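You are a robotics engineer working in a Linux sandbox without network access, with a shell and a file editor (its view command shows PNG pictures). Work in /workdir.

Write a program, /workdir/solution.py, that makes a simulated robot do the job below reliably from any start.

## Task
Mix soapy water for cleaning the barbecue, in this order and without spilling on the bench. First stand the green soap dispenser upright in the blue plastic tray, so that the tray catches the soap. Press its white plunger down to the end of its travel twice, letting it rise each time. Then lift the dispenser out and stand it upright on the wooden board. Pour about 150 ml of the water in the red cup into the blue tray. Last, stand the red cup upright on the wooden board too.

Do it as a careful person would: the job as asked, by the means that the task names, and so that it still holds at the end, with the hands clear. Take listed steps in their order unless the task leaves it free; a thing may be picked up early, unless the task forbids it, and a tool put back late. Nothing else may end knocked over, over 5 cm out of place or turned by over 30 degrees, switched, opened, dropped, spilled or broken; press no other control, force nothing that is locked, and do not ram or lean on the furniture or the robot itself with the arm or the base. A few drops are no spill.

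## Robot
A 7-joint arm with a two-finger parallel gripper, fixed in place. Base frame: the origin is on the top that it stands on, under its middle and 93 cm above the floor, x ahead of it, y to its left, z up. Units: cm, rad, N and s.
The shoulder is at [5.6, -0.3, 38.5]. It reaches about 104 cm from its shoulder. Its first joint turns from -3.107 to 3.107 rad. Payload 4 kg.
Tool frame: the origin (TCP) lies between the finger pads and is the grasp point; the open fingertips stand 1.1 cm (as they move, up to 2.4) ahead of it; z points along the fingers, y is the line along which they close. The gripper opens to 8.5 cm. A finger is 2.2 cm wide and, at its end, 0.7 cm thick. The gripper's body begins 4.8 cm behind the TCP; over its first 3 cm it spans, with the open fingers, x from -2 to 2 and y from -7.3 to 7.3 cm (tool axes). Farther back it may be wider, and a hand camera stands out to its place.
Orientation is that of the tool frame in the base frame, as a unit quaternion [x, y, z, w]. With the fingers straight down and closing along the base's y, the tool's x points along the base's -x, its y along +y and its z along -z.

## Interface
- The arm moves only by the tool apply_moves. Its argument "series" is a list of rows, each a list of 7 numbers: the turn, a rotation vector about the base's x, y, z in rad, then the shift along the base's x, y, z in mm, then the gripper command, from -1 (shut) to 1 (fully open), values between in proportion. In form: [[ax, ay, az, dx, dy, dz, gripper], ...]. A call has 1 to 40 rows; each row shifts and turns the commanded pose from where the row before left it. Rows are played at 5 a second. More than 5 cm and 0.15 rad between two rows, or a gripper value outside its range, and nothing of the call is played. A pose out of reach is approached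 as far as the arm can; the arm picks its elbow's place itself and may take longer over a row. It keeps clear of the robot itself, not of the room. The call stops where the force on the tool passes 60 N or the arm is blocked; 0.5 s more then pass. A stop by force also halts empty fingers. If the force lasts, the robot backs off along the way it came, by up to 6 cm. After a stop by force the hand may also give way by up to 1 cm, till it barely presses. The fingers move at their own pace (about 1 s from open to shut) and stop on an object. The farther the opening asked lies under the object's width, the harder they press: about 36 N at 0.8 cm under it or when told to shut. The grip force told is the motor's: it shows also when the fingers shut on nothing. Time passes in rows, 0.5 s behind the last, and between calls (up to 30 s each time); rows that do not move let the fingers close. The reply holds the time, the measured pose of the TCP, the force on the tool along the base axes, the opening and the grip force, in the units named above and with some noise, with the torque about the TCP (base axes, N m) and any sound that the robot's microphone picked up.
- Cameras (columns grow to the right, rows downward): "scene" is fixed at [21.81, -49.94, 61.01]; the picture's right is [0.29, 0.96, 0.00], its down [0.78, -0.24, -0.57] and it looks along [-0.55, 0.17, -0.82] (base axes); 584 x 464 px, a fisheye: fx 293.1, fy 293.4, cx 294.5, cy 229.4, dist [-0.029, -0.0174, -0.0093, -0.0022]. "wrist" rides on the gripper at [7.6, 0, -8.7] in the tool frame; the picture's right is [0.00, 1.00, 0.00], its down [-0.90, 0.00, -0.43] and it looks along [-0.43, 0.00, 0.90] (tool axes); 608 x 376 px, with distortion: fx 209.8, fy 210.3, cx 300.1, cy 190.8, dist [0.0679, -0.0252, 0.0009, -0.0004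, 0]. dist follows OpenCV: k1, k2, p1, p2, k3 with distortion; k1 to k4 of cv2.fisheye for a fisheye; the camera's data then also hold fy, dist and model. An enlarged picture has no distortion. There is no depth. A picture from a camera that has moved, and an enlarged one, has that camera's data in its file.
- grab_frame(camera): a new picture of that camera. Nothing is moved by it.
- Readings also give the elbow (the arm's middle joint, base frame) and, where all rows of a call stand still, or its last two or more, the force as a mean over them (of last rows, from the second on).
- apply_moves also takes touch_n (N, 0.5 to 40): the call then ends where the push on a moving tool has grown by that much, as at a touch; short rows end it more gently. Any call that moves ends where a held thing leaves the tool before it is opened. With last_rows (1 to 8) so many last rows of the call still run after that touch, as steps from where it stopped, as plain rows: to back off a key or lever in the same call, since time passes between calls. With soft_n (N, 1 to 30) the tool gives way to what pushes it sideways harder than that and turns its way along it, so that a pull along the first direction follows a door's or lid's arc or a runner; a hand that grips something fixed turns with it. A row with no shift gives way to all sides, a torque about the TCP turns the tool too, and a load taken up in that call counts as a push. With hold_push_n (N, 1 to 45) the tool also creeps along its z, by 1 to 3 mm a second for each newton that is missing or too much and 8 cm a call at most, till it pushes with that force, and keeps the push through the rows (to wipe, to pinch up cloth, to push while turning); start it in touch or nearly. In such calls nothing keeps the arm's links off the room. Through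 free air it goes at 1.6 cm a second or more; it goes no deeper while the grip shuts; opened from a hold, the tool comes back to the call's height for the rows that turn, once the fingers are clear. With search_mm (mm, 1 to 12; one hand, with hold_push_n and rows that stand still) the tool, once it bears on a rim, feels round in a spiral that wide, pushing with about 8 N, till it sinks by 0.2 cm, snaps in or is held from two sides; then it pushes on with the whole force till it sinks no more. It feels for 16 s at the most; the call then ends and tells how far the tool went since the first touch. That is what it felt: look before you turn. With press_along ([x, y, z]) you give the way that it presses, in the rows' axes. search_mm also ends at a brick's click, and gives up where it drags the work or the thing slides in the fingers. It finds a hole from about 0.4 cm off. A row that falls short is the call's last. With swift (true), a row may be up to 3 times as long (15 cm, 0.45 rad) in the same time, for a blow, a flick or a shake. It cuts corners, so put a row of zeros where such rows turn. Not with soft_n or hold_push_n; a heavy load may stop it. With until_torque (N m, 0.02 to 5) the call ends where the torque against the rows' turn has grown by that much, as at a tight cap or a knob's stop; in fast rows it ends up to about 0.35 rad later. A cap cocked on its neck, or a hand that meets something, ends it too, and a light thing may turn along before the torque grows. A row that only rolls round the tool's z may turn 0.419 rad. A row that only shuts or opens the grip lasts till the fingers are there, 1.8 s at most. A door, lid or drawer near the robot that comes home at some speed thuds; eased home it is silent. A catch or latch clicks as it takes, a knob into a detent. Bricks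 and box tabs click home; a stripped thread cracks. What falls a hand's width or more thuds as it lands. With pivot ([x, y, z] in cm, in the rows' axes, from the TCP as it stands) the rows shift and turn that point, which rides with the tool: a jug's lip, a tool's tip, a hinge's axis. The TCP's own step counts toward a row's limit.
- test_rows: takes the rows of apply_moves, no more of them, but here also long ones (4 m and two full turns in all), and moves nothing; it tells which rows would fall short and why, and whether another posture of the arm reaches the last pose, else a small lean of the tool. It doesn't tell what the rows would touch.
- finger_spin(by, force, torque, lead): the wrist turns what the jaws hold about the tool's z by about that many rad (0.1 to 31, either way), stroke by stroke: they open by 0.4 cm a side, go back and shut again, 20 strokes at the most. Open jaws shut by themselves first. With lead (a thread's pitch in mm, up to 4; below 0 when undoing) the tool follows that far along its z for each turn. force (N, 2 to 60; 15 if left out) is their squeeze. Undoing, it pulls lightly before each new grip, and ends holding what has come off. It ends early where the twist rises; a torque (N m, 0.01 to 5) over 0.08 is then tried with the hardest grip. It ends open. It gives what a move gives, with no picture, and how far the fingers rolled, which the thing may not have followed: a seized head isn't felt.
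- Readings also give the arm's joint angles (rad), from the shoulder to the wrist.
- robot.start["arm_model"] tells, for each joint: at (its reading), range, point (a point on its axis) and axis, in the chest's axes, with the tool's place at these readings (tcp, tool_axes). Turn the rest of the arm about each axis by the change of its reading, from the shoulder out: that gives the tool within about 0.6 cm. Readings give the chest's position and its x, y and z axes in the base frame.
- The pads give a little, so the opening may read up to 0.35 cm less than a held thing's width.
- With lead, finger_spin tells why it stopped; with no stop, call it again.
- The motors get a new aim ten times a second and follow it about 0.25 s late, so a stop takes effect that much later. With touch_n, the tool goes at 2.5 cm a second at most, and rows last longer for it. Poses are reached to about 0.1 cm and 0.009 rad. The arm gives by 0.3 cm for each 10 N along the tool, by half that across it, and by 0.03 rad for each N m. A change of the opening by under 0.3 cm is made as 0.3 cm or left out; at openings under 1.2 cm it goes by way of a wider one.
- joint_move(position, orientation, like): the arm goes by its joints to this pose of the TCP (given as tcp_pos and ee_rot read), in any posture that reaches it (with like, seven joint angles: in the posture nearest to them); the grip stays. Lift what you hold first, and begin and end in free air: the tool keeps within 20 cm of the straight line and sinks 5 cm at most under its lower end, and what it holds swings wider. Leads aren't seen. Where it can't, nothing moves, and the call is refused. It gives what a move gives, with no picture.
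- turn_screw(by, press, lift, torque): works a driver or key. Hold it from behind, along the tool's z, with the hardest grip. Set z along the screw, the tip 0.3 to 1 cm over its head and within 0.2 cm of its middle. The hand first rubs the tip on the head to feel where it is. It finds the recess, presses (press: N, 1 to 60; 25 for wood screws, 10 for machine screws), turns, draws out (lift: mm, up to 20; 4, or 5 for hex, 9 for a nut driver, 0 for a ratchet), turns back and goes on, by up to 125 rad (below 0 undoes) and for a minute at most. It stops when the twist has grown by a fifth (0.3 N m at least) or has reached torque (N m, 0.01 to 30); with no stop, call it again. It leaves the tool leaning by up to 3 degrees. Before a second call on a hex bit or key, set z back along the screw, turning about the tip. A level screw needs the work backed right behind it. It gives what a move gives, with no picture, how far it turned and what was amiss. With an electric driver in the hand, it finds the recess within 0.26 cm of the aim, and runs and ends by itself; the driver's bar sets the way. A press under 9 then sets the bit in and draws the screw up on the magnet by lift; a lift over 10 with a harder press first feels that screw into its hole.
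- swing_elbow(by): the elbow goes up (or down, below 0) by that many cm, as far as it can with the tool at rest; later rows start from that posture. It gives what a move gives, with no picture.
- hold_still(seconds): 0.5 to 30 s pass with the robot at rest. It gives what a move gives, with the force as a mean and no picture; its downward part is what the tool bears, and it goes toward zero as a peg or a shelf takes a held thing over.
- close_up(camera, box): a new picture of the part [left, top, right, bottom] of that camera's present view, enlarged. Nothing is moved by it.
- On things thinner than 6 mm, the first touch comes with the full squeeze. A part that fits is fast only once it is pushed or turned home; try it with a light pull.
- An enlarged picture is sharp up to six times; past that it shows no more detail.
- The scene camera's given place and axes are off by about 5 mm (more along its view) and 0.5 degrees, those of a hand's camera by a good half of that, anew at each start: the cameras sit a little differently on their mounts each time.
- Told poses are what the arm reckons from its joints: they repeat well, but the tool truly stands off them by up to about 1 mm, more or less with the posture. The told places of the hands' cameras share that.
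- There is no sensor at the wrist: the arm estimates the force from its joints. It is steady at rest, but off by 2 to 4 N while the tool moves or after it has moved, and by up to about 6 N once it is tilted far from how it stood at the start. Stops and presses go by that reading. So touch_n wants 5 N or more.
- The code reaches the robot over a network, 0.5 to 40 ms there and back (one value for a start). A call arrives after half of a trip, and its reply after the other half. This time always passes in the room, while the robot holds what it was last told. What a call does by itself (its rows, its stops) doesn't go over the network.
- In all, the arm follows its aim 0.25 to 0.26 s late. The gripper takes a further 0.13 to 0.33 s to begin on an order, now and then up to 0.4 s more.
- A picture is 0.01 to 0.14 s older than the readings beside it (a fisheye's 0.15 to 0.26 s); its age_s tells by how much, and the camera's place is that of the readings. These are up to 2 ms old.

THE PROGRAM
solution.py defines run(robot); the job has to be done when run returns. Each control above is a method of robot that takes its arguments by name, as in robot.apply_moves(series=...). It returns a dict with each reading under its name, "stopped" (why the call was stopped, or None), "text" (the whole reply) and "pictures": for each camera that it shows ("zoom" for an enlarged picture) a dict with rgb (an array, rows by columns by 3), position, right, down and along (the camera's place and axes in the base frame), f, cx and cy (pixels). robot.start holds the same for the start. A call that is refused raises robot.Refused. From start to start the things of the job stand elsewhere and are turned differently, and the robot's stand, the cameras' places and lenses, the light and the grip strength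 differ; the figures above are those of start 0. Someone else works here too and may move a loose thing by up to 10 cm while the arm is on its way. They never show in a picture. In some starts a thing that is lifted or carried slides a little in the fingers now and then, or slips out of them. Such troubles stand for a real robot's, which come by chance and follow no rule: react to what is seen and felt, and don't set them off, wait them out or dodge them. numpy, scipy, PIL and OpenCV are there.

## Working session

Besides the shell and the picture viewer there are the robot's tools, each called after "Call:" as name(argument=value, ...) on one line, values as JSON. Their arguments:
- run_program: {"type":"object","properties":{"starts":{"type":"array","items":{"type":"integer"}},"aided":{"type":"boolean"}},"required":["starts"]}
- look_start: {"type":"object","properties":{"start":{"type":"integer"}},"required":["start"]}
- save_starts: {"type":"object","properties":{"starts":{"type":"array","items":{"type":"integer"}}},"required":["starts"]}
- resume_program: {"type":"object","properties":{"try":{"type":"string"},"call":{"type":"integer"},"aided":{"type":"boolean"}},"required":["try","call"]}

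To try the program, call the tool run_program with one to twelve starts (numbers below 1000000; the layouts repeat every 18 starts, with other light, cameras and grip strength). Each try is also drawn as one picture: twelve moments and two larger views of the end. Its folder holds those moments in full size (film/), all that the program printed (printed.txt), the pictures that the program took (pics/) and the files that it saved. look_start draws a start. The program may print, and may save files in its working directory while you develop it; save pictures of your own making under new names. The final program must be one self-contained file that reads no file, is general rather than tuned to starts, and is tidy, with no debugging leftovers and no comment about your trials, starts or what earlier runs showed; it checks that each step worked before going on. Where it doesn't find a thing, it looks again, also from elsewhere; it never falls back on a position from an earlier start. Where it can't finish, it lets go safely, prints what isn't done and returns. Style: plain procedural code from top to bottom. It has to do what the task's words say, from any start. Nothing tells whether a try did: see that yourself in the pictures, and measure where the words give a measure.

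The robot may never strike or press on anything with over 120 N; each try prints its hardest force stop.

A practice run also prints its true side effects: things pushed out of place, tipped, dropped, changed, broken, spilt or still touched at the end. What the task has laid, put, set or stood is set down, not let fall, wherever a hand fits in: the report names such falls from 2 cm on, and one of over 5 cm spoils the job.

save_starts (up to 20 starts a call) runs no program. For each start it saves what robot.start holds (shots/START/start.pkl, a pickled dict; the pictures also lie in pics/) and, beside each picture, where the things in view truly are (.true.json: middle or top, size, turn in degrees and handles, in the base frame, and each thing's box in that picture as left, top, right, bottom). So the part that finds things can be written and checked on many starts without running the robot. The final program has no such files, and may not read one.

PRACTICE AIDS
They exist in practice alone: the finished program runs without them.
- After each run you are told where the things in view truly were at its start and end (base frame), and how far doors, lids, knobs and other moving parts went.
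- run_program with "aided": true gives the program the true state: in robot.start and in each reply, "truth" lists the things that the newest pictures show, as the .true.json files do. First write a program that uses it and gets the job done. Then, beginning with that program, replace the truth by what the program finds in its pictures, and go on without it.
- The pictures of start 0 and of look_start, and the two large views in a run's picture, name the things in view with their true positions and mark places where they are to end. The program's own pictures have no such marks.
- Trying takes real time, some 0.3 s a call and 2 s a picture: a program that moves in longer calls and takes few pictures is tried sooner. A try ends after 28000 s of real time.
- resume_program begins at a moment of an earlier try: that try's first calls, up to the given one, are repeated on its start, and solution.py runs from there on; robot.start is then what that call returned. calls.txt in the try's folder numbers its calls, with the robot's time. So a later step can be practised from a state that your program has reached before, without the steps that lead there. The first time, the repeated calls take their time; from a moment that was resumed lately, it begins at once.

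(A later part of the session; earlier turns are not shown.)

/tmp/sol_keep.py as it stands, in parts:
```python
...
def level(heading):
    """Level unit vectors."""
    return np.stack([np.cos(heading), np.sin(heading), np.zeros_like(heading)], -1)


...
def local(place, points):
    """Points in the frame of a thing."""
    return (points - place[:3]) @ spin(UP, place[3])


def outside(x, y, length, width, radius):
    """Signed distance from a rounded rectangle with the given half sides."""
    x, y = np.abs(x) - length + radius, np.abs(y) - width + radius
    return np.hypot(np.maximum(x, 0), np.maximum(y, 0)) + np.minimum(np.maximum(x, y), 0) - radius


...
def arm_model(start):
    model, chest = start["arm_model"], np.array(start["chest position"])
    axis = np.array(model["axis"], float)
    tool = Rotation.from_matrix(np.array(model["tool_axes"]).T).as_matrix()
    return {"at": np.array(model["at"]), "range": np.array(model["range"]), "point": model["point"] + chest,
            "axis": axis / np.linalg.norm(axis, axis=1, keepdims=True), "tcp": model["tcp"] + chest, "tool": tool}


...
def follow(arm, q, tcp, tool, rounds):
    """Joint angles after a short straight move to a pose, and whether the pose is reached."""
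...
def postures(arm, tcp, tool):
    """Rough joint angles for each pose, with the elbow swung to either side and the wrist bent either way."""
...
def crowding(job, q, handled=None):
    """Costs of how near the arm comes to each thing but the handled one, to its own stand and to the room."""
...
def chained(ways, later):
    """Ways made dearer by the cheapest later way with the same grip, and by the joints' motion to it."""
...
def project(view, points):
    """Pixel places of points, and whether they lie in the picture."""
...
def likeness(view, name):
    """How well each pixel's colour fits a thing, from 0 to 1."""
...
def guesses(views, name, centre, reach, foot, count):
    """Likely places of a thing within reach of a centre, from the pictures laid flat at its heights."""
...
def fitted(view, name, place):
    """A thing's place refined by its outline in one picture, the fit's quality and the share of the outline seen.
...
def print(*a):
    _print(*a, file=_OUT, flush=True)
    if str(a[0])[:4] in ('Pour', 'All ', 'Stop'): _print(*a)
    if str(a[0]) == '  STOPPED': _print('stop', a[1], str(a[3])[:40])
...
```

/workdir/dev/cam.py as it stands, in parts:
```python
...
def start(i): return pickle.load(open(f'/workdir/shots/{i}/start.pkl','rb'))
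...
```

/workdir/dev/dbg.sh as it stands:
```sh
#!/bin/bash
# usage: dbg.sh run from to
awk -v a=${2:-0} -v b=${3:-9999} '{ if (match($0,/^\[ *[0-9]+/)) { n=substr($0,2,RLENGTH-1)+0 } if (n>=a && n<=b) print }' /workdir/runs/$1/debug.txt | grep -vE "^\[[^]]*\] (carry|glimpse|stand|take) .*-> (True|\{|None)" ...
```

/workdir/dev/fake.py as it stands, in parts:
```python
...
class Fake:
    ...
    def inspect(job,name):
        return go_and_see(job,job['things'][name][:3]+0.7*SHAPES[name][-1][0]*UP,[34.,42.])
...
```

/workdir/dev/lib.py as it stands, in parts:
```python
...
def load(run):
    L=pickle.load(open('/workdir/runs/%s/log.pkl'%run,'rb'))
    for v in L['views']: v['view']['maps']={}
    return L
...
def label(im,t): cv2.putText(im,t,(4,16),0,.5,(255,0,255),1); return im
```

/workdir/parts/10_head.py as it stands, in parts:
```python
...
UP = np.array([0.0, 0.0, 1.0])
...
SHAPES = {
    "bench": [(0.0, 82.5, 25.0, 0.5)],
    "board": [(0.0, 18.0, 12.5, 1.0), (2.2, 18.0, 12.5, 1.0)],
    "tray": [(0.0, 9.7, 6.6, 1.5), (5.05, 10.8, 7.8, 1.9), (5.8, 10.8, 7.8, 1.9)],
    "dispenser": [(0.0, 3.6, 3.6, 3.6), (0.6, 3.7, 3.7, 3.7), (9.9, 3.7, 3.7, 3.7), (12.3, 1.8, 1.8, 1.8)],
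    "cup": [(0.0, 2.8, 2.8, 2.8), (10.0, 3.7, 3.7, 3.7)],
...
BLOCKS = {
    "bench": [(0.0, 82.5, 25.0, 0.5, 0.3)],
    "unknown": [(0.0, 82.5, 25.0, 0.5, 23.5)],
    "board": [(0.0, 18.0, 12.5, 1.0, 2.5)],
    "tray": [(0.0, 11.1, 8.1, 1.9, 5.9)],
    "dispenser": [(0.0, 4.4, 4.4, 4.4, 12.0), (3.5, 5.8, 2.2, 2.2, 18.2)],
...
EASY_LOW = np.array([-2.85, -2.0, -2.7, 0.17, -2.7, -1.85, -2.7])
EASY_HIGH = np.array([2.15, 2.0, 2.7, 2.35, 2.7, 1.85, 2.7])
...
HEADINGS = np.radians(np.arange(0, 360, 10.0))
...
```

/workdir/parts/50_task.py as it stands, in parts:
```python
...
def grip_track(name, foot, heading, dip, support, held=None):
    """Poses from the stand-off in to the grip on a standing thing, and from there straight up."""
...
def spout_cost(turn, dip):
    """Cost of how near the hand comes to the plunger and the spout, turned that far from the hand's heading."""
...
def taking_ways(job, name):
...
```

```bash
cd /workdir && dev/dbg.sh 026_start303 0 100 200 | tail -12; echo; dev/dbg.sh 026_start306 0 100 200 | tail -30; cat dev/sv.py; cat dev/reg.py; cat dev/fake.py
```

```text
[ 17 28.1s] travel {cost: 1.98} tcp [31.3 7.12 32.22] w 8.51 q [ 0.96 0.65 0.91 1.73 -0.17 1.63 -2.56]
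[ 20 31.1s] travel {cost: 2.36} tcp [ 18.52 -14.64 31.34] w 8.51 q [ 0.46 0.63 0.9 2.1 0.2 1.32 -2.4 ]
 spout 272 clarity 0.69
[ 21 31.1s] find benc@(38.0,26.0) unkn@(38.0,26.0) tray@(34.9,43.7) boar@(35.5,7.8) disp@(58.1,44.0)
[ 22 36.9s] travel {cost: 5.43} tcp [ 16.52 -16.63 31.37] w 8.51 q [ 0.62 0.86 1.34 2.16 0.03 1.22 -1.98]
[ 23 36.9s] stances n=32 best 6.79
[ 25 40.4s] travel {cost: 6.79} tcp [30.19 4.41 32.21] w 8.51 q [ 0.93 0.61 0.92 1.8 -0.12 1.58 -2.54]
[ 31 49.8s] travel {cost: 5.31} tcp [29.91 20.29 47.28] w 8.51 q [ 0.82 -0.11 0.02 1.76 0.11 1.35 -0.65]
[ 35 54.8s] travel {cost: 3.4} tcp [54.67 43.81 39.02] w 8.51 q [ 0.74 0.76 -0.02 0.8 0.05 1.41 -0.23]
 spout 272 clarity 0.93
[ 36 54.8s] find benc@(38.0,26.0) unkn@(38.0,26.0) tray@(34.9,43.8) boar@(35.5,7.8) disp@(58.0,44.2)
Stopped: did not find the cup. Not done: stand the dispenser in the tray; press its plunger twice; stand the dispenser on the board; pour the water into the tray; stand the cup on the board.

[ 8 14.3s] travel {cost: 1.09} tcp [ 12.05 -31.71 39.08] w 8.51 q [-1.66 -0.05 -0.29 1.98 0.02 1.04 -0.21]
[ 16 27.5s] travel {cost: 1.58} tcp [ 16.22 -22.33 32.14] w 8.51 q [-1.91 0.66 -0.9 1.77 0.13 1.55 2.5 ]
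[ 19 30.8s] travel {cost: 2.17} tcp [24.08 1.81 31.4 ] w 8.51 q [-1.32 0.65 -0.89 2.13 -0.19 1.27 2.4 ]
[ 29 46.4s] travel {cost: 1.91} tcp [12. 43.88 39.41] w 8.51 q [-0.25 -0.12 -1.41 2.17 -0.88 0.47 1.07]
 spout 240 clarity 0.69
[ 30 46.4s] find benc@(12.0,14.0) unkn@(12.0,14.0) tray@(25.8,-12.3) boar@(18.4,-54.8) disp@(5.4,33.5) cup@(16.5,28.5) bott@(25.0,50.1)
[ 30 46.4s] scene tray None
[ 30 46.4s] scene board None
[ 33 55.3s] travel {cost: 0.83} tcp [ 8.91 31.4 33.43] w 8.51 q [ 0.87 0.09 -0.48 2.04 -0.15 0.97 1.36]
[ 34 55.3s] look disp@(5.2,32.8) q0.82 s1.00 m0.7 
[ 36 56.6s] look disp@(5.2,32.8) q0.58 s1.00 m0.0 
 spout 240 clarity 1.16
[ 36 56.6s] stances n=0 best 50.00
[ 36 56.6s] stances n=0 best 50.00
[ 36 56.6s] travel None tcp [ 8.89 31.4 33.44] w 8.51 q [ 0.87 0.09 -0.48 2.04 -0.15 0.97 1.36]
Stopped: found no way to the dispenser. Not done: stand the dispenser in the tray; press its plunger twice; stand the dispenser on the board; pour the water into the tray; stand the cup on the board.
"""sv.py run name n1 n2 ...: believed (red) and true (green) outline"""
from lib import *
L=load(sys.argv[1]); name=sys.argv[2]; ims=[]
for n in map(int,sys.argv[3:]):
    v=[v for v in L['views'] if v['n']==n][0]; V=v['view']; im=V['rgb'][...,::-1].copy()
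    t=true_place(v,name)
    for p,c in ((v['things'].get(name),(0,0,255)),(t,(0,255,0))):
        if p is None: continue
        P,N=outline(V,name,p); ok=in_sight(V,P+.5*N)&in_sight(V,P-.5*N); u,w,ins=project(V,P)
        for a,b,o,i in zip(u,w,ok,ins):
            if i: cv2.circle(im,(int(a),int(b)),2 if o else 0,c,-1)
    ims.append(label(im,str(n)))
sheet(ims,2)
"""Survey regression on logged views."""
from lib import *
import os, multiprocessing as mp
def one(run):
    L=load(run); vs=[]
    for v in L['views']:
        if 'tray' in v['things']: break
        vs.append(v)
    else: return None
    job={'things':{'bench':v['things']['bench']}}; views=[x['view'] for x in vs]
    find_things(job,views); o={}
    for n in ('tray','board','dispenser','cup'):
        t=next((true_place(x,n) for x in vs[::-1] if NAMES[n] in x['truth']),None)
        if t is None: continue
        p=job['things'].get(n)
        o[n]=99 if p is None else np.linalg.norm((p-t)[:2])
    return run,o
if __name__=='__main__':
    runs=[r for r in sorted(os.listdir('/workdir/runs')) if r[:3]>=sys.argv[1] and os.path.exists('/workdir/runs/%s/log.pkl'%r)]
    R=[r for r in mp.Pool(2).map(one,runs) if r]
    for n in ('tray','board','dispenser','cup'):
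        e=np.array([o[n] for _,o in R if n in o]); print(n,len(e),np.percentile(e,[50,90,100]),[(r,round(o[n],1)) for r,o in R if o.get(n,0)>1.2])
"""Kinematic stand-in: tests the planner alone."""
import lib, cam
from lib import *
TH=pickle.load(open('TH.pkl','rb')); B=pickle.load(open('BENCH.pkl','rb'))
class Fake:
    class Refused(Exception): pass
    def __init__(s,st): s.start=st; s.arm=arm_model(st); s.q=np.array(st['joint angles']); s.w=8.5; s.moved=0; s.rows=0
    def rep(s,stopped=None):
        _,_,p,R=chain(s.arm,s.q)
        return {'joint angles':s.q,'tcp_pos':p,'ee_rot':Rotation.from_matrix(R).as_quat(),'width':s.w,'wrist_force':[0,0,0],'stopped':stopped}
    def joint_move(s,position,orientation,like): s.moved+=np.abs(like-s.q).max(); s.q=np.array(like); return s.rep()
    def hold_still(s,seconds): return s.rep()
    def apply_moves(s,series,**k):
        _,_,p,R=chain(s.arm,s.q)
        for r in series:
            p=p+np.array(r[3:6])/10; R=Rotation.from_rotvec(r[:3]).as_matrix()@R; s.q,ok=follow(s.arm,s.q,p,R,3)
        s.w=8.5 if series[-1][6]>.9 else 7.25
        return s.rep()
def trial(i,seed,verbose=False):
    st=cam.start(i); t=TH[i%18]; b=B[i%18]; rng=np.random.default_rng(seed)
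    P=lambda n,d=0: np.array([*t[n]['centre'][:2],0,np.radians(t[n]['yaw']+d)])
    th={'bench':np.array([b[0],b[1],0,b[2]]),'board':P('wooden board'),'tray':P('blue plastic tray'),'dispenser':P('dish soap dispenser',-90),'cup':P('plastic cup')}
    if 'washing-up liquid' in t: th['bottle']=P('washing-up liquid')
    what=''
    if seed:
        what=['dispenser','cup'][seed%2]
        for _ in range(100):
            p=th[what].copy(); p[:3]+=rng.uniform(6,10)*level(rng.uniform(0,6.3))
            g=[outside(*local(o,p[:3])[:2],*SHAPES[n][-1 if n in('tray','board') else 0][1:]) for n,o in th.items() if n not in(what,'bench')]
            if min(g)>5.5 and outside(p[0],p[1]-4.5,11.5,17.5,1)>5.5 and outside(*local(th['bench'],p[:3])[:2],82,25,0)<-4.5 and np.hypot(p[0]-5.6,p[1])<99.5: th[what]=p; break
    r=Fake(st); job={'robot':r,'arm':r.arm,'things':th,'held':None,'grip':1,'dice':np.random.default_rng(0)}; noted(job,r.rep())
    notes=[]; grips=[]
    def inspect(job,name):
        return go_and_see(job,job['things'][name][:3]+0.7*SHAPES[name][-1][0]*UP,[34.,42.])
    def lower(job,foot,tool): glide(job,foot-tool@job['held']['foot'],tool); return True
    W=[200,50]
    lib.water_in_cup=lambda job:(W.pop(0),0.); lib.look_at_load=lambda job:99
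    def pic(job,camera='wrist'):
        T=job['tool']; d=dict(st['pictures']['wrist']); d.update(position=job['tcp']+T@CAMERA,right=T[:,1],down=T@CAMERA_DOWN,along=T@CAMERA_ALONG); return as_view(job,d,False)
    lib.picture=pic; lib.print=lambda *a:None
    lib.inspect=inspect; lib.settled_look=lambda job,name:0.0; lib.look_into_cup=lambda job:None; lib.lower=lower; lib.stroke=lambda *a:True; lib.moved_meanwhile=lambda *a:False
    if hasattr(lib,'fake_hooks'): lib.fake_hooks()
    def tr(job,ways):
        k=travel(job,ways); c=k['cost'] if k is not None else 99
        notes.append((sys._getframe(1).f_code.co_name+('' if k is None or 'turn' not in k or 'heading' not in k else ''),c,worst[0])); k is not None and 'turn' in k and 'heading' in k and grips.append('%.0f/%.0f'%(np.degrees(k['dip']),np.degrees(wrapped(k['turn'])))); worst[0]=0; return k
    worst=[0]
    car=[0,0,-99,0]
    def rp(job,path):
        C=crowding(job,path); worst[0]=max(worst[0],C[3:].sum(-1).max())
        if C[3:].sum(-1).max()>5:
            names=['plate','col','mast','blind']+[n for n in job['things'] for _ in BLOCKS[n]]+['self','ends','top','net','furn','over']; j=C[3:].max(0).argmax()
            print('   ',i,sys._getframe(3).f_code.co_name,names[j],job['held'] and job['held']['name'],C[::3,j].round(1))
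        if job['held']:
            T=chain(job['arm'],path)[2]; car[0]+=np.abs(np.diff(path,axis=0)).max(1).sum(); car[1]=max(car[1],T[:,2].max()-7.5)
            car[2]=max(car[2],outside(*local(job['things']['bench'],T)[:,:2].T,82.5,25,.5).max()); car[3]+=np.linalg.norm(np.diff(T,axis=0),axis=1).sum()
        return run_path(job,path)
    lib.travel=tr; lib.run_path=rp; t0=time.time(); res='ok'
    try:
        stand(job,'dispenser','tray'); pump(job); stand(job,'dispenser','board'); pour(job); stand(job,'cup','board')
    except RuntimeError as e: res='FAIL '+str(e)
    return '%3d L%2d s%d %s %s | %s | %s | pmax %.1f mv %.0f rad %.1f hi %.0f edge %.0f cm %.0f t%.0f'%(i,i%18,seed,what[:4],res,' '.join('%s%.1f'%(n[:1],c) for n,c,w in notes if n not in('go_and_see','glimpse') or c>50),' '.join(grips[:2]),max(w for _,_,w in notes),r.moved,*car,time.time()-t0)
def go(a): return trial(*a)
if __name__=='__main__':
    import multiprocessing as mp
    jobs=eval(sys.argv[1])
    with mp.Pool(2) as p:
        for o in p.imap(go,jobs): print(o,flush=True)
```

View /workdir/runs/026_start303/film.png

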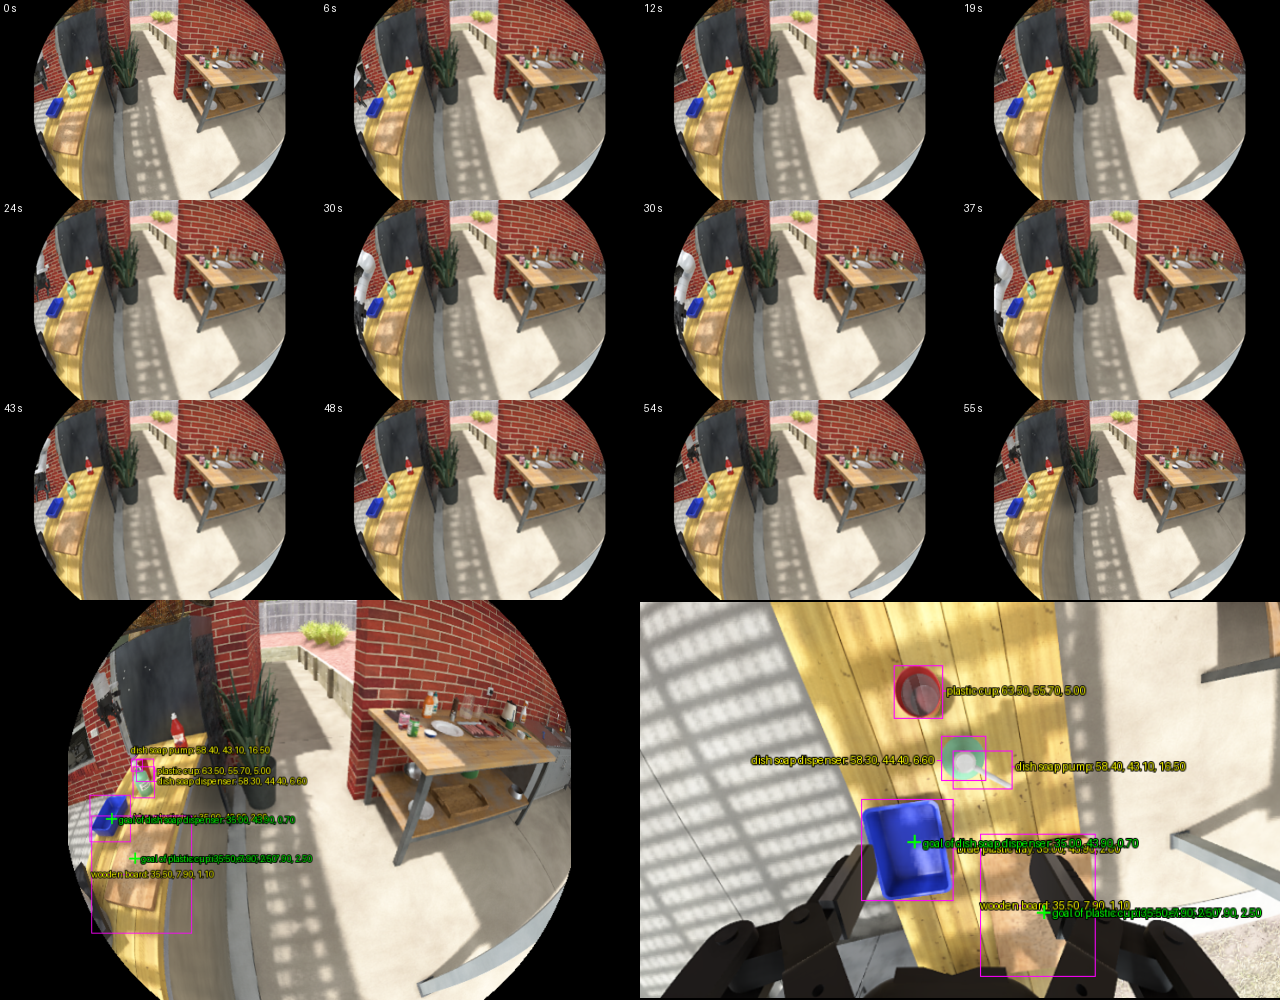

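```bash
cd /workdir/dev && cat lib.py && cat > c303.py <<'E'
from lib import *
L=load('026_start303'); views=[v['view'] for v in L['views']]
T=np.array([63.5,55.7,0,0.])
print(guesses(views,'cup',np.array([38,26.]),84,0.,8))
ims=[]
for v in L['views']:
    V=v['view']; p,q,s=fitted(V,'cup',T); print(v['n'],V['position'],p,'%.2f %.2f'%(q,s),'%.0f'%np.linalg.norm(V['position']-T[:3]))
    u,w,i=project(V,T[:3]+5*UP)
    if i:
        im=cv2.getRectSubPix(V['rgb'],(80,80),(float(u),float(w)))[...,::-1]; m=cv2.getRectSubPix(likeness(V,'cup'),(80,80),(float(u),float(w)))
        ims.append(label(cv2.resize(np.vstack([im,np.dstack([m*255]*3).astype(np.uint8)]),None,fx=2,fy=2),str(v['n'])))
cv2.imwrite('/tmp/m.png',np.hstack(ims))
E
OMP_NUM_THREADS=1 python c303.py
```

```text
import sys,time,pickle,glob,numpy as np
exec(''.join(open(f).read() for f in sorted(glob.glob('/workdir/parts/*.py'))))
np.set_printoptions(linewidth=200,suppress=True,precision=2)
NAMES={'board':'wooden board','tray':'blue plastic tray','dispenser':'dish soap dispenser','cup':'plastic cup','bottle':'washing-up liquid'}
def load(run):
    L=pickle.load(open('/workdir/runs/%s/log.pkl'%run,'rb'))
    for v in L['views']: v['view']['maps']={}
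    return L
def true_place(v,name):
    t=v['truth'].get(NAMES[name])
    if t is None: return None
    return np.array([*t['centre'][:2],t['foot_top_z'][0],np.radians(t['yaw']-(90 if name=='dispenser' else 0))])
def draw(view,sets,centre,half=90,k=3,name=None):
    u,v,_=project(view,centre); x0=int(np.clip(u-half,0,view['rgb'].shape[1]-2*half)); y0=int(np.clip(v-half,0,view['rgb'].shape[0]-2*half))
    src=view['rgb'][...,::-1] if name is None else np.repeat((255*np.clip(likeness(view,name),0,1)).astype('u1')[...,None],3,2)
    im=cv2.resize(np.ascontiguousarray(src[y0:y0+2*half,x0:x0+2*half]),None,fx=k,fy=k,interpolation=cv2.INTER_CUBIC)
    for P,c in sets:
        u,v,_=project(view,P)
        for a,b in zip(u,v): cv2.circle(im,(int((a-x0+.5)*k),int((b-y0+.5)*k)),1,c,-1)
    return im
def sheet(ims,cols,out='/tmp/m.png'):
    h=max(i.shape[0] for i in ims); w=max(i.shape[1] for i in ims)
    M=np.zeros(((len(ims)+cols-1)//cols*h,cols*w,3),np.uint8)
    for k,i in enumerate(ims): M[k//cols*h:k//cols*h+i.shape[0],k%cols*w:k%cols*w+i.shape[1]]=i
    cv2.imwrite(out,M)
def label(im,t): cv2.putText(im,t,(4,16),0,.5,(255,0,255),1); return im
[array([93., 65.,  0.,  0.]), array([ 27., 106.,   0.,   0.]), array([95., 69.,  0.,  0.]), array([ 63., 106.,   0.,   0.]), array([93., 61.,  0.,  0.]), array([63., 55.,  0.,  0.]), array([ 64., 102.,   0.,   0.]), array([62., 93.,  0.,  0.])]
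0 [ 40.22 -64.86  61.07] [62.75 53.77  0.    0.  ] 0.47 1.00 137
0 [30.01  0.95 49.17] [63.78 55.06  0.    0.  ] 0.62 1.00 81
10 [50.75 40.35 47.91] [63.18 55.74  0.    0.  ] 0.89 1.00 52
13 [37.45 22.6  48.89] [63.5 55.7  0.   0. ] 0.00 0.00 65
18 [31.06  6.88 43.7 ] [63.5 55.7  0.   0. ] 0.00 0.00 73
21 [ 21.08 -13.82  42.54] [63.5 55.7  0.   0. ] 0.00 0.00 92
23 [ 19.09 -15.82  42.55] [63.5 55.7  0.   0. ] 0.00 0.00 94
26 [29.93  4.19 43.68] [63.5 55.7  0.   0. ] 0.00 0.00 75
32 [35.84 21.21 57.11] [63.5 55.7  0.   0. ] 0.00 0.00 72
36 [59.92 46.73 48.81] [63.26 55.74  0.    0.  ] 0.92 1.00 50
```

View /tmp/m.png

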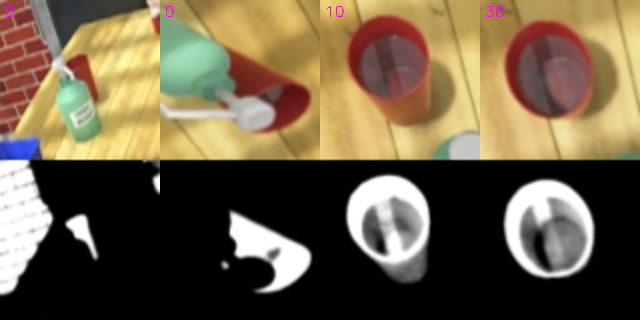

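```bash
cd /workdir/dev && cat > c306.py <<'E'
from lib import *
import lib
L=load('026_start306'); v=L['views'][-1]; print(v['things'])
job={'arm':arm_model(L),'things':v['things'],'held':None,'q':v['q']}
name='dispenser'; place=job['things'][name]
w=taking_ways(job,name); print(len(w['cost']))
names=['plate','col','mast','blind']+[n for n in job['things'] if n!=name for _ in BLOCKS[n]]+['self','ends','top','net','furn','over']
for dip in np.radians([22,33,45,55]):
  for h in HEADINGS:
    sc=spout_cost(np.array([place[3]-h]),np.array([dip]))[0]
    tcp,tool=grip_track(name,place[:3],np.array([h]),np.array([dip]),'bench')
    r=postures(job['arm'],tcp[:,0],tool[:,0])[0]; q=r; bad=[set() for _ in r]
    for s in range(5):
        q,ok=follow(job['arm'],q,tcp[0,s],tool[0,0],5); C=crowding(job,q,name)
        for k in range(len(q)):
            if not ok[k]: bad[k].add('reach')
            bad[k]|={'q%d'%(j+1) for j in range(7) if not EASY_LOW[j]<q[k,j]<EASY_HIGH[j]}|{names[j] for j in np.nonzero(C[k]>=50)[0]}
    b=min(bad,key=len)
    if len(b)+(sc>=50)<=1: print('%.0f h%.0f spout %.1f'%(np.degrees(dip),np.degrees(h),sc),b,q[bad.index(b)])
E
OMP_NUM_THREADS=1 python c306.py
```

```text
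{'bench': array([12.  , 14.  ,  0.  ,  1.57]), 'tray': array([ 25.78, -12.33,   0.  ,   0.16]), 'board': array([ 18.35, -54.83,   0.  ,   0.51]), 'dispenser': array([ 5.22, 32.76,  0.  ,  4.19]), 'cup': array([16.52, 28.48,  0.  ,  0.  ]), 'bottle': array([24.98, 50.08,  0.  , -0.05])}
0
22 h0 spout 1.3 {'q1'} [ 2.66  1.23  0.53  1.82  0.39  1.06 -2.59]
22 h10 spout 1.5 {'q1'} [ 2.78  1.23  0.55  1.95  0.48  0.9  -2.64]
22 h160 spout 0.2 {'cup'} [-0.09  1.81 -1.24  2.08 -2.38 -0.74 -1.76]
22 h170 spout 0.0 {'cup'} [ 0.02  1.77 -1.26  1.95 -2.51 -0.91 -1.61]
22 h180 spout 0.0 {'cup'} [ 0.14  1.75 -1.27  1.81 -2.58 -1.07 -1.5 ]
22 h190 spout 0.0 {'cup'} [ 0.27  1.73 -1.28  1.69 -2.62 -1.24 -1.41]
22 h250 spout 0.0 {'q6'} [ 1.65  1.36  0.51  1.15  2.65 -1.97  0.18]
22 h300 spout 0.0 {'q6'} [ 1.35  1.78 -1.44  1.15 -2.06 -2.41 -0.68]
22 h310 spout 0.0 {'q6'} [ 1.41  1.76 -1.39  1.23 -2.02 -2.41 -0.6 ]
22 h320 spout 0.2 {'q6'} [ 1.46  1.74 -1.34  1.32 -1.98 -2.41 -0.53]
22 h330 spout 0.5 {'q6'} [ 1.5   1.72 -1.31  1.42 -1.93 -2.4  -0.49]
22 h340 spout 0.7 {'q6'} [ 1.54  1.71 -1.28  1.53 -1.88 -2.4  -0.46]
22 h350 spout 1.0 {'mast'} [ 1.97  1.24 -0.41  1.67 -2.22 -1.65 -0.04]
33 h0 spout 1.6 {'q6'} [ 1.56  1.57 -1.24  1.89 -1.79 -2.2  -0.38]
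33 h10 spout 1.9 {'q6'} [ 1.59  1.58 -1.23  2.01 -1.74 -2.21 -0.37]
33 h150 spout 0.7 {'cup'} [-0.03  1.54 -1.12  2.31 -2.09 -0.35 -2.19]
33 h160 spout 0.4 {'cup'} [ 0.02  1.57 -1.19  2.17 -2.33 -0.57 -1.91]
33 h170 spout 0.2 {'cup'} [ 0.1   1.58 -1.22  2.04 -2.45 -0.76 -1.73]
33 h180 spout 0.2 {'cup'} [ 0.19  1.58 -1.25  1.92 -2.52 -0.94 -1.61]
33 h190 spout 0.2 {'cup'} [ 0.3   1.58 -1.26  1.8  -2.55 -1.11 -1.5 ]
33 h250 spout 0.2 {'q6'} [ 1.01  1.4  -0.92  1.29 -2.7  -1.72 -0.75]
33 h260 spout 0.2 {'q6'} [ 1.01  1.62 -1.32  1.25 -2.37 -1.97 -0.93]
33 h270 spout 0.2 {'q6'} [ 1.09  1.62 -1.33  1.24 -2.31 -2.05 -0.85]
33 h280 spout 0.2 {'q6'} [ 1.16  1.62 -1.33  1.25 -2.25 -2.1  -0.77]
33 h290 spout 0.2 {'q6'} [ 1.23  1.62 -1.33  1.28 -2.18 -2.14 -0.7 ]
33 h300 spout 0.2 {'q6'} [ 1.29  1.61 -1.32  1.32 -2.12 -2.17 -0.63]
33 h310 spout 0.2 {'q6'} [ 1.35  1.61 -1.31  1.39 -2.07 -2.19 -0.56]
33 h320 spout 0.4 {'q6'} [ 1.4   1.6  -1.29  1.47 -2.01 -2.2  -0.51]
33 h330 spout 0.7 {'q6'} [ 1.44  1.59 -1.28  1.56 -1.96 -2.2  -0.46]
33 h340 spout 1.0 {'q6'} [ 1.48  1.58 -1.27  1.66 -1.9  -2.2  -0.42]
33 h350 spout 1.3 {'q6'} [ 1.52  1.57 -1.25  1.77 -1.85 -2.2  -0.4 ]
45 h0 spout 2.5 set() [ 1.64  1.1  -0.82  2.   -1.95 -1.51 -0.14]
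45 h10 spout 2.6 {'q6'} [ 1.5   1.39 -1.21  2.1  -1.74 -1.93 -0.25]
45 h160 spout 1.3 {'cup'} [ 0.17  1.3  -1.11  2.25 -2.27 -0.42 -2.11]
45 h170 spout 1.1 {'cup'} [ 0.21  1.35 -1.17  2.13 -2.39 -0.62 -1.9 ]
45 h180 spout 1.1 {'cup'} [ 0.28  1.38 -1.2   2.02 -2.45 -0.8  -1.75]
45 h190 spout 1.1 {'cup'} [ 0.35  1.41 -1.23  1.92 -2.48 -0.97 -1.63]
45 h200 spout 1.1 {'cup'} [ 0.44  1.42 -1.24  1.82 -2.49 -1.12 -1.52]
45 h230 spout 1.1 {'bottle'} [ 0.7   1.46 -1.27  1.58 -2.45 -1.49 -1.23]
45 h240 spout 1.1 set() [ 0.79  1.47 -1.28  1.52 -2.42 -1.6  -1.14]
45 h250 spout 1.1 set() [ 0.98  1.25 -0.9   1.48 -2.66 -1.5  -0.77]
45 h260 spout 1.1 set() [ 1.06  1.26 -0.9   1.46 -2.6  -1.56 -0.69]
45 h270 spout 1.1 {'q6'} [ 1.03  1.49 -1.29  1.44 -2.29 -1.83 -0.87]
45 h280 spout 1.1 {'q6'} [ 1.09  1.49 -1.29  1.45 -2.24 -1.88 -0.78]
45 h290 spout 1.1 {'q6'} [ 1.16  1.48 -1.29  1.47 -2.18 -1.92 -0.7 ]
45 h300 spout 1.1 set() [ 1.54  1.07 -0.44  1.52 -2.64 -1.47 -0.12]
45 h310 spout 1.1 set() [ 1.61  1.05 -0.44  1.58 -2.57 -1.44 -0.06]
45 h320 spout 1.3 set() [ 1.44  1.2  -0.88  1.63 -2.24 -1.65 -0.27]
45 h330 spout 1.6 set() [ 1.49  1.18 -0.87  1.71 -2.17 -1.63 -0.23]
45 h340 spout 1.9 set() [ 1.54  1.16 -0.85  1.8  -2.1  -1.6  -0.19]
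45 h350 spout 2.2 set() [ 1.59  1.13 -0.84  1.9  -2.03 -1.56 -0.16]
55 h0 spout 2.7 set() [ 1.37  1.26 -1.2   2.07 -1.81 -1.71 -0.19]
55 h10 spout 53.0 set() [ 1.4   1.23 -1.19  2.17 -1.75 -1.68 -0.14]
55 h120 spout 2.7 {'q4'} [ 0.41  1.32 -1.21  2.68 -0.72 -0.93  1.82]
55 h130 spout 2.4 {'q4'} [ 0.29  1.35 -1.28  2.59 -0.96 -0.77  2.28]
55 h140 spout 2.1 {'q4'} [ 0.27  1.22 -1.17  2.49  2.    0.48 -0.52]
55 h150 spout 1.9 {'q4'} [ 1.2   0.74  0.26  2.42  1.61 -0.79  0.01]
55 h160 spout 1.6 set() [ 0.33  1.1  -1.04  2.29 -2.18 -0.35 -2.35]
55 h170 spout 1.4 set() [ 0.34  1.16 -1.11  2.19 -2.32 -0.53 -2.09]
55 h180 spout 1.4 set() [ 0.37  1.21 -1.16  2.1  -2.38 -0.7  -1.91]
55 h190 spout 1.4 set() [ 0.42  1.25 -1.19  2.01 -2.4  -0.85 -1.76]
55 h200 spout 1.4 set() [ 0.49  1.28 -1.21  1.93 -2.42 -0.99 -1.64]
55 h210 spout 1.4 set() [ 0.55  1.31 -1.23  1.85 -2.41 -1.12 -1.52]
55 h220 spout 1.4 set() [ 0.63  1.33 -1.24  1.78 -2.4  -1.24 -1.4 ]
55 h230 spout 1.4 set() [ 0.7   1.34 -1.25  1.73 -2.38 -1.34 -1.3 ]
55 h240 spout 1.4 set() [ 0.77  1.36 -1.26  1.68 -2.36 -1.43 -1.19]
55 h250 spout 1.4 set() [ 0.84  1.36 -1.26  1.64 -2.33 -1.51 -1.09]
55 h260 spout 1.4 set() [ 0.91  1.37 -1.27  1.62 -2.29 -1.58 -0.99]
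55 h270 spout 1.4 set() [ 0.97  1.37 -1.27  1.61 -2.25 -1.64 -0.9 ]
55 h280 spout 1.4 set() [ 1.04  1.37 -1.27  1.62 -2.21 -1.69 -0.8 ]
55 h290 spout 1.4 set() [ 1.22  1.12 -0.87  1.64 -2.42 -1.45 -0.47]
55 h300 spout 1.4 set() [ 1.27  1.11 -0.87  1.67 -2.36 -1.46 -0.39]
55 h310 spout 1.4 set() [ 1.33  1.1  -0.86  1.72 -2.3  -1.45 -0.32]
55 h320 spout 1.6 set() [ 1.38  1.08 -0.85  1.77 -2.24 -1.44 -0.25]
55 h330 spout 1.9 set() [ 1.42  1.06 -0.84  1.84 -2.18 -1.41 -0.19]
55 h340 spout 2.1 set() [ 1.31  1.3  -1.23  1.9  -1.92 -1.75 -0.32]
55 h350 spout 2.4 set() [ 1.34  1.28 -1.22  1.99 -1.87 -1.73 -0.25]
```

View /workdir/runs/026_start306/film.png

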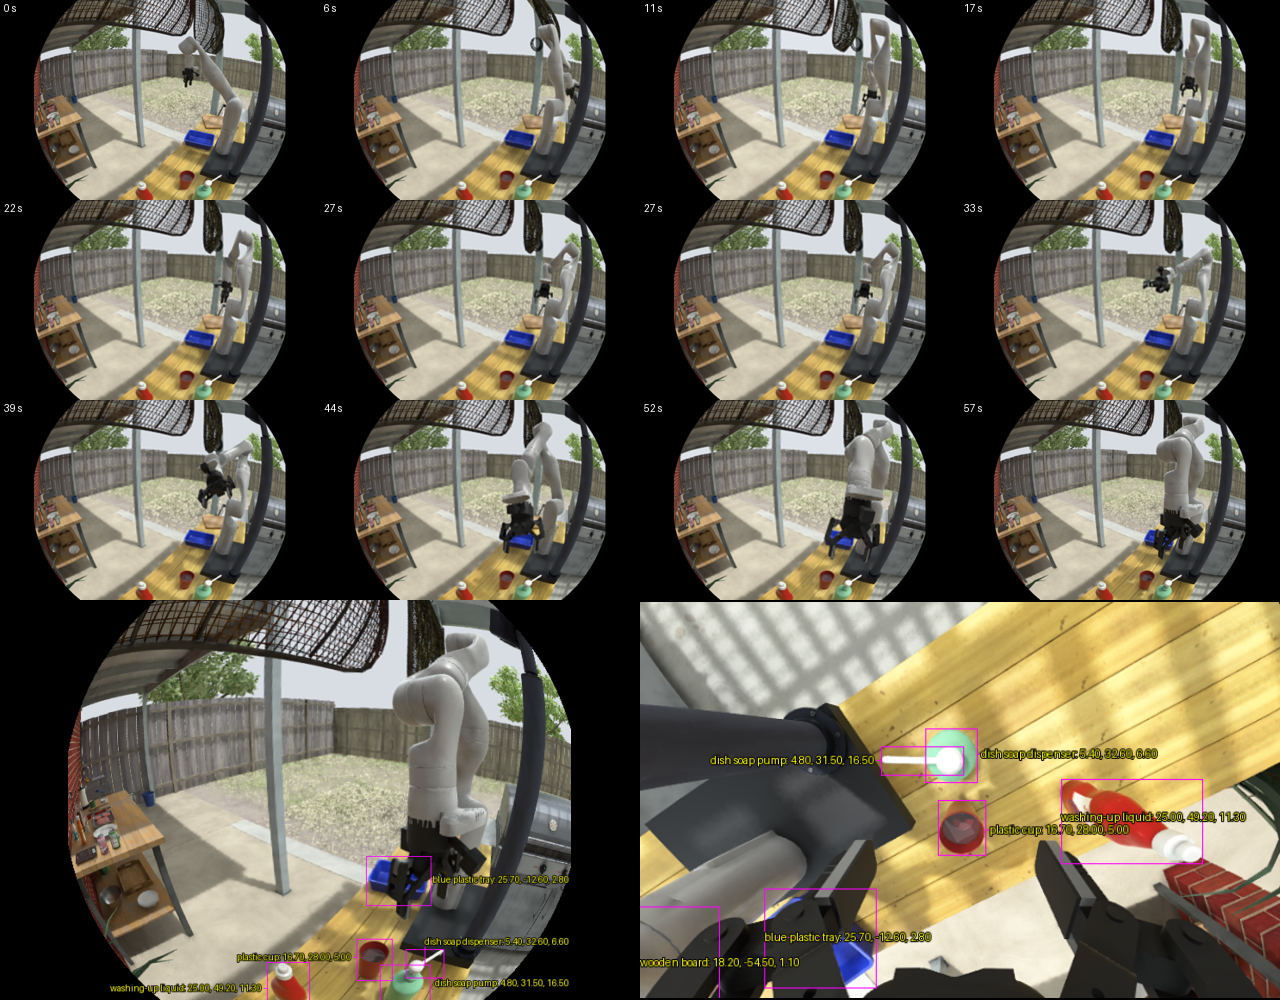

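```bash
cd /workdir/dev && python - <<'E'
s=open('fake.py').read()
s=s.replace("'things':th,'held':None","'things':th,'scene':{},'held':None")
s=s.replace("lib.water_in_cup=lambda job:(W.pop(0),0.)","lib.scene_shift=lambda *a:0.0; lib.stands_on=lambda job,name,support:inspect(job,name); lib.water_in_cup=lambda job,way:(W.pop(0),0.)")
s=s.replace("    what=''\n","    what=''\n    for n in ('dispenser','cup','bottle','tray'):\n        if n in th: th[n][:2]+=rng.normal(0,.3,2)\n")
open('fake.py','w').write(s)
import pickle
TH=pickle.load(open('TH.pkl','rb'))
print({k:v['centre'] for k,v in TH[0].items()})
E
time OMP_NUM_THREADS=1 python fake.py "[(i,0) for i in range(18)]" | cut -c1-200
```

```text
{'dish soap dispenser': [5.4, 32.6, 6.6], 'blue plastic tray': [25.7, -12.6, 2.8], 'dish soap pump': [4.8, 31.5, 16.5], 'wooden board': [18.2, -54.5, 1.1], 'plastic cup': [16.7, 28.0, 5.0]}
  0 L 0 s0  ok | t6.8 c2.4 p1.2 t3.0 c1.2 t4.0 c2.1 c1.4 | 33/9 33/83 | pmax 1.3 mv 27 rad 10.9 hi 9 edge -5 cm 298 t17
  1 L 1 s0  ok | t2.8 c0.7 p0.7 t2.0 c2.2 t3.2 c2.5 c0.8 | 27/-103 27/-74 | pmax 1.0 mv 17 rad 6.7 hi 9 edge -6 cm 206 t16
  2 L 2 s0  ok | t2.5 c1.2 p0.4 t1.8 c2.7 t3.5 c2.2 c0.8 | 27/-68 27/-22 | pmax 0.8 mv 19 rad 7.7 hi 9 edge -4 cm 263 t13
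  3 L 3 s0  ok | t2.3 c0.7 p0.6 t3.1 c2.6 t4.0 c3.0 c1.0 | 27/85 22/77 | pmax 70.9 mv 16 rad 5.6 hi 9 edge -5 cm 221 t13
  4 L 4 s0  ok | t2.7 c1.0 p0.7 t2.2 c1.2 t3.5 c2.4 c0.9 | 33/-74 27/-68 | pmax 0.9 mv 17 rad 5.5 hi 9 edge -10 cm 196 t9
  5 L 5 s0  ok | t2.1 c0.8 p0.0 t1.8 c1.2 t2.5 c2.0 c0.3 | 27/16 27/8 | pmax 92.7 mv 23 rad 7.0 hi 10 edge -4 cm 220 t20
  6 L 6 s0  ok | t2.3 c1.1 p0.5 t2.0 c0.7 t3.2 c2.2 c0.5 | 33/32 27/5 | pmax 1.1 mv 17 rad 6.8 hi 9 edge -4 cm 238 t13
  7 L 7 s0  ok | t4.7 c1.7 p1.3 t4.0 c1.6 t4.8 c4.0 c1.2 | 33/-111 33/-94 | pmax 1.2 mv 30 rad 10.5 hi 9 edge -6 cm 261 t24
  8 L 8 s0  ok | t3.3 c0.9 p0.9 t2.8 c1.2 t3.4 c2.6 c0.5 | 33/-120 27/-112 | pmax 1.0 mv 17 rad 8.0 hi 9 edge -6 cm 225 t14
  9 L 9 s0  ok | t4.6 c1.6 p1.1 t3.2 c1.8 t5.5 c3.9 c1.3 | 33/102 27/-30 | pmax 110.5 mv 33 rad 9.5 hi 9 edge -4 cm 262 t24
 10 L10 s0  ok | t2.7 c0.9 p0.0 t2.1 c1.1 t2.8 c1.9 c1.1 | 33/-34 27/-31 | pmax 86.1 mv 13 rad 6.7 hi 9 edge -8 cm 260 t14
 11 L11 s0  ok | t2.5 c0.7 p0.9 t2.1 c1.2 t3.0 c2.4 c0.3 | 33/-67 27/-62 | pmax 1.0 mv 18 rad 8.7 hi 9 edge -7 cm 217 t12
 12 L12 s0  ok | t3.3 c1.0 p1.2 t2.3 c1.6 t6.0 c2.4 c0.8 | 22/-68 27/-67 | pmax 97.0 mv 26 rad 9.6 hi 9 edge -7 cm 316 t14
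 13 L13 s0  ok | t2.6 c0.8 p0.5 t1.8 c1.6 t3.6 c2.4 c1.1 | 27/-69 22/-13 | pmax 101.1 mv 25 rad 4.9 hi 9 edge -11 cm 176 t16
 14 L14 s0  ok | t4.2 c0.8 p1.8 t2.4 c1.1 t4.8 c3.4 c0.6 | 33/93 27/65 | pmax 1.1 mv 22 rad 9.2 hi 9 edge -5 cm 244 t21
 15 L15 s0  ok | t4.0 c1.4 p0.5 t3.3 c2.2 t3.0 c2.3 c0.5 | 33/-98 27/93 | pmax 77.8 mv 23 rad 7.2 hi 9 edge -5 cm 270 t11
 16 L16 s0  ok | t3.3 c0.9 p0.4 t2.8 c5.0 t6.1 c4.4 c2.7 | 33/13 33/42 | pmax 1.1 mv 19 rad 7.7 hi 9 edge -7 cm 236 t13
 17 L17 s0  ok | t2.1 c1.1 p1.1 t2.2 c2.3 t4.0 c3.0 c1.3 | 27/39 27/-69 | pmax 55.0 mv 24 rad 9.0 hi 9 edge -6 cm 279 t12
    3 go_and_see net None [100.2  70.9  62.8   0.6   0.    0.    0.    0.    0.    0.    0. ]
    5 go_and_see net None [100.8  91.6  65.   54.    0.3   0.    0.    0.    0.    0.    0. ]
    10 go_and_see net None [101.5  86.1  55.2   0.2   0.    0.    0.    0.    0.    0.    0. ]
    12 go_and_see net None [116.2  96.9  71.3  51.9   0.3   0.    0.    0.    0.    0.    0. ]
    9 go_and_see net None [127.  109.7  91.9   0.7   0.    0.    0.    0.    0.    0.    0. ]
    13 go_and_see net None [120.7 101.1  79.3  55.6   0.3   0.    0.    0.    0.    0.    0. ]
    15 go_and_see net None [93.9 77.8 63.2  0.8  0.3  0.1  0.   0.   0.   0.   0. ]
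    17 go_and_see net None [71.3 54.7  0.6  0.3  0.1  0.   0.   0.   0.   0.   0. ]
real	2m19.804s
user	4m27.938s
sys	0m5.605s
```

```bash
cd /workdir/dev && cat > boxed.py <<'E'
"""How often is there no way to take a thing, with things displaced at random?"""
import lib, cam
from lib import *
TH=pickle.load(open('TH.pkl','rb')); B=pickle.load(open('BENCH.pkl','rb'))
ARM=arm_model(cam.start(0))
def world(i,seed):
    t=TH[i%18]; b=B[i%18]; rng=np.random.default_rng(seed*100+i)
    P=lambda n,d=0: np.array([*(t[n]['centre'][:2]+rng.normal(0,.3,2)),0,np.radians(t[n]['yaw']+d)])
    th={'bench':np.array([b[0],b[1],0,b[2]]),'board':P('wooden board'),'tray':P('blue plastic tray'),'dispenser':P('dish soap dispenser',-90),'cup':P('plastic cup')}
    if 'washing-up liquid' in t: th['bottle']=P('washing-up liquid')
    elif i%18==0: th['bottle']=np.array([25,49.2,0,0.])
    what=['dispenser','cup'][seed%2]
    for _ in range(100 if seed else 0):
        p=th[what].copy(); p[:3]+=rng.uniform(4,10)*level(rng.uniform(0,6.3))
        g=[outside(*local(o,p[:3])[:2],*SHAPES[n][-1 if n in('tray','board') else 0][1:]) for n,o in th.items() if n not in(what,'bench')]
        if min(g)>5.5 and outside(p[0],p[1]-4.5,11.5,17.5,1)>5.5 and outside(*local(th['bench'],p[:3])[:2],82,25,0)<-4.5 and np.hypot(p[0]-5.6,p[1])<99.5: th[what]=p; break
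    return th
def one(a):
    th=world(*a); job={'arm':ARM,'things':th,'held':None}; out=[]
    for name,nxt in (('dispenser',tray_ways),('cup',pouring_ways)):
        if name=='cup':
            if a[1]%2 and a[1]: break
            th.pop('dispenser')
        w=taking_ways(job,name); c=chained(w,nxt(job,name,w['dip'],w['turn'])) if len(w['cost']) else w
        out.append((name,len(w['cost']),c['cost'].min(initial=50),np.degrees(c['dip'][0]) if len(c['cost']) else 0,th[name][:2]))
    return a,out
if __name__=='__main__':
    import multiprocessing as mp
    R=mp.Pool(2).map(one,eval(sys.argv[1]),1); n=0
    for a,out in R:
        for o in out:
            n+=1
            if o[2]>7 or o[3]>39: print(a,o[0],'n=%d cost %.1f dip %.0f'%o[1:4],o[4])
    print(n,'cases')
E
time OMP_NUM_THREADS=1 python boxed.py "[(i,s) for i in range(18) for s in range(9)]"
```

```text
(0, 0) dispenser n=0 cost 50.0 dip 0 [ 5.24 32.71]
(0, 5) dispenser n=0 cost 50.0 dip 0 [ 5.98 32.18]
(0, 6) dispenser n=0 cost 50.0 dip 0 [ 6.82 38.25]
(0, 7) dispenser n=0 cost 50.0 dip 0 [ 5.5  32.83]
(12, 2) cup n=2 cost 7.2 dip 16 [104.72  -9.86]
(12, 6) dispenser n=8 cost 25.2 dip 17 [103.57  16.63]
(13, 2) dispenser n=122 cost 8.8 dip 17 [101.14  16.48]
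(13, 4) dispenser n=92 cost 9.3 dip 17 [100.48  20.45]
252 cases
real	0m55.692s
user	1m47.536s
sys	0m1.273s
```

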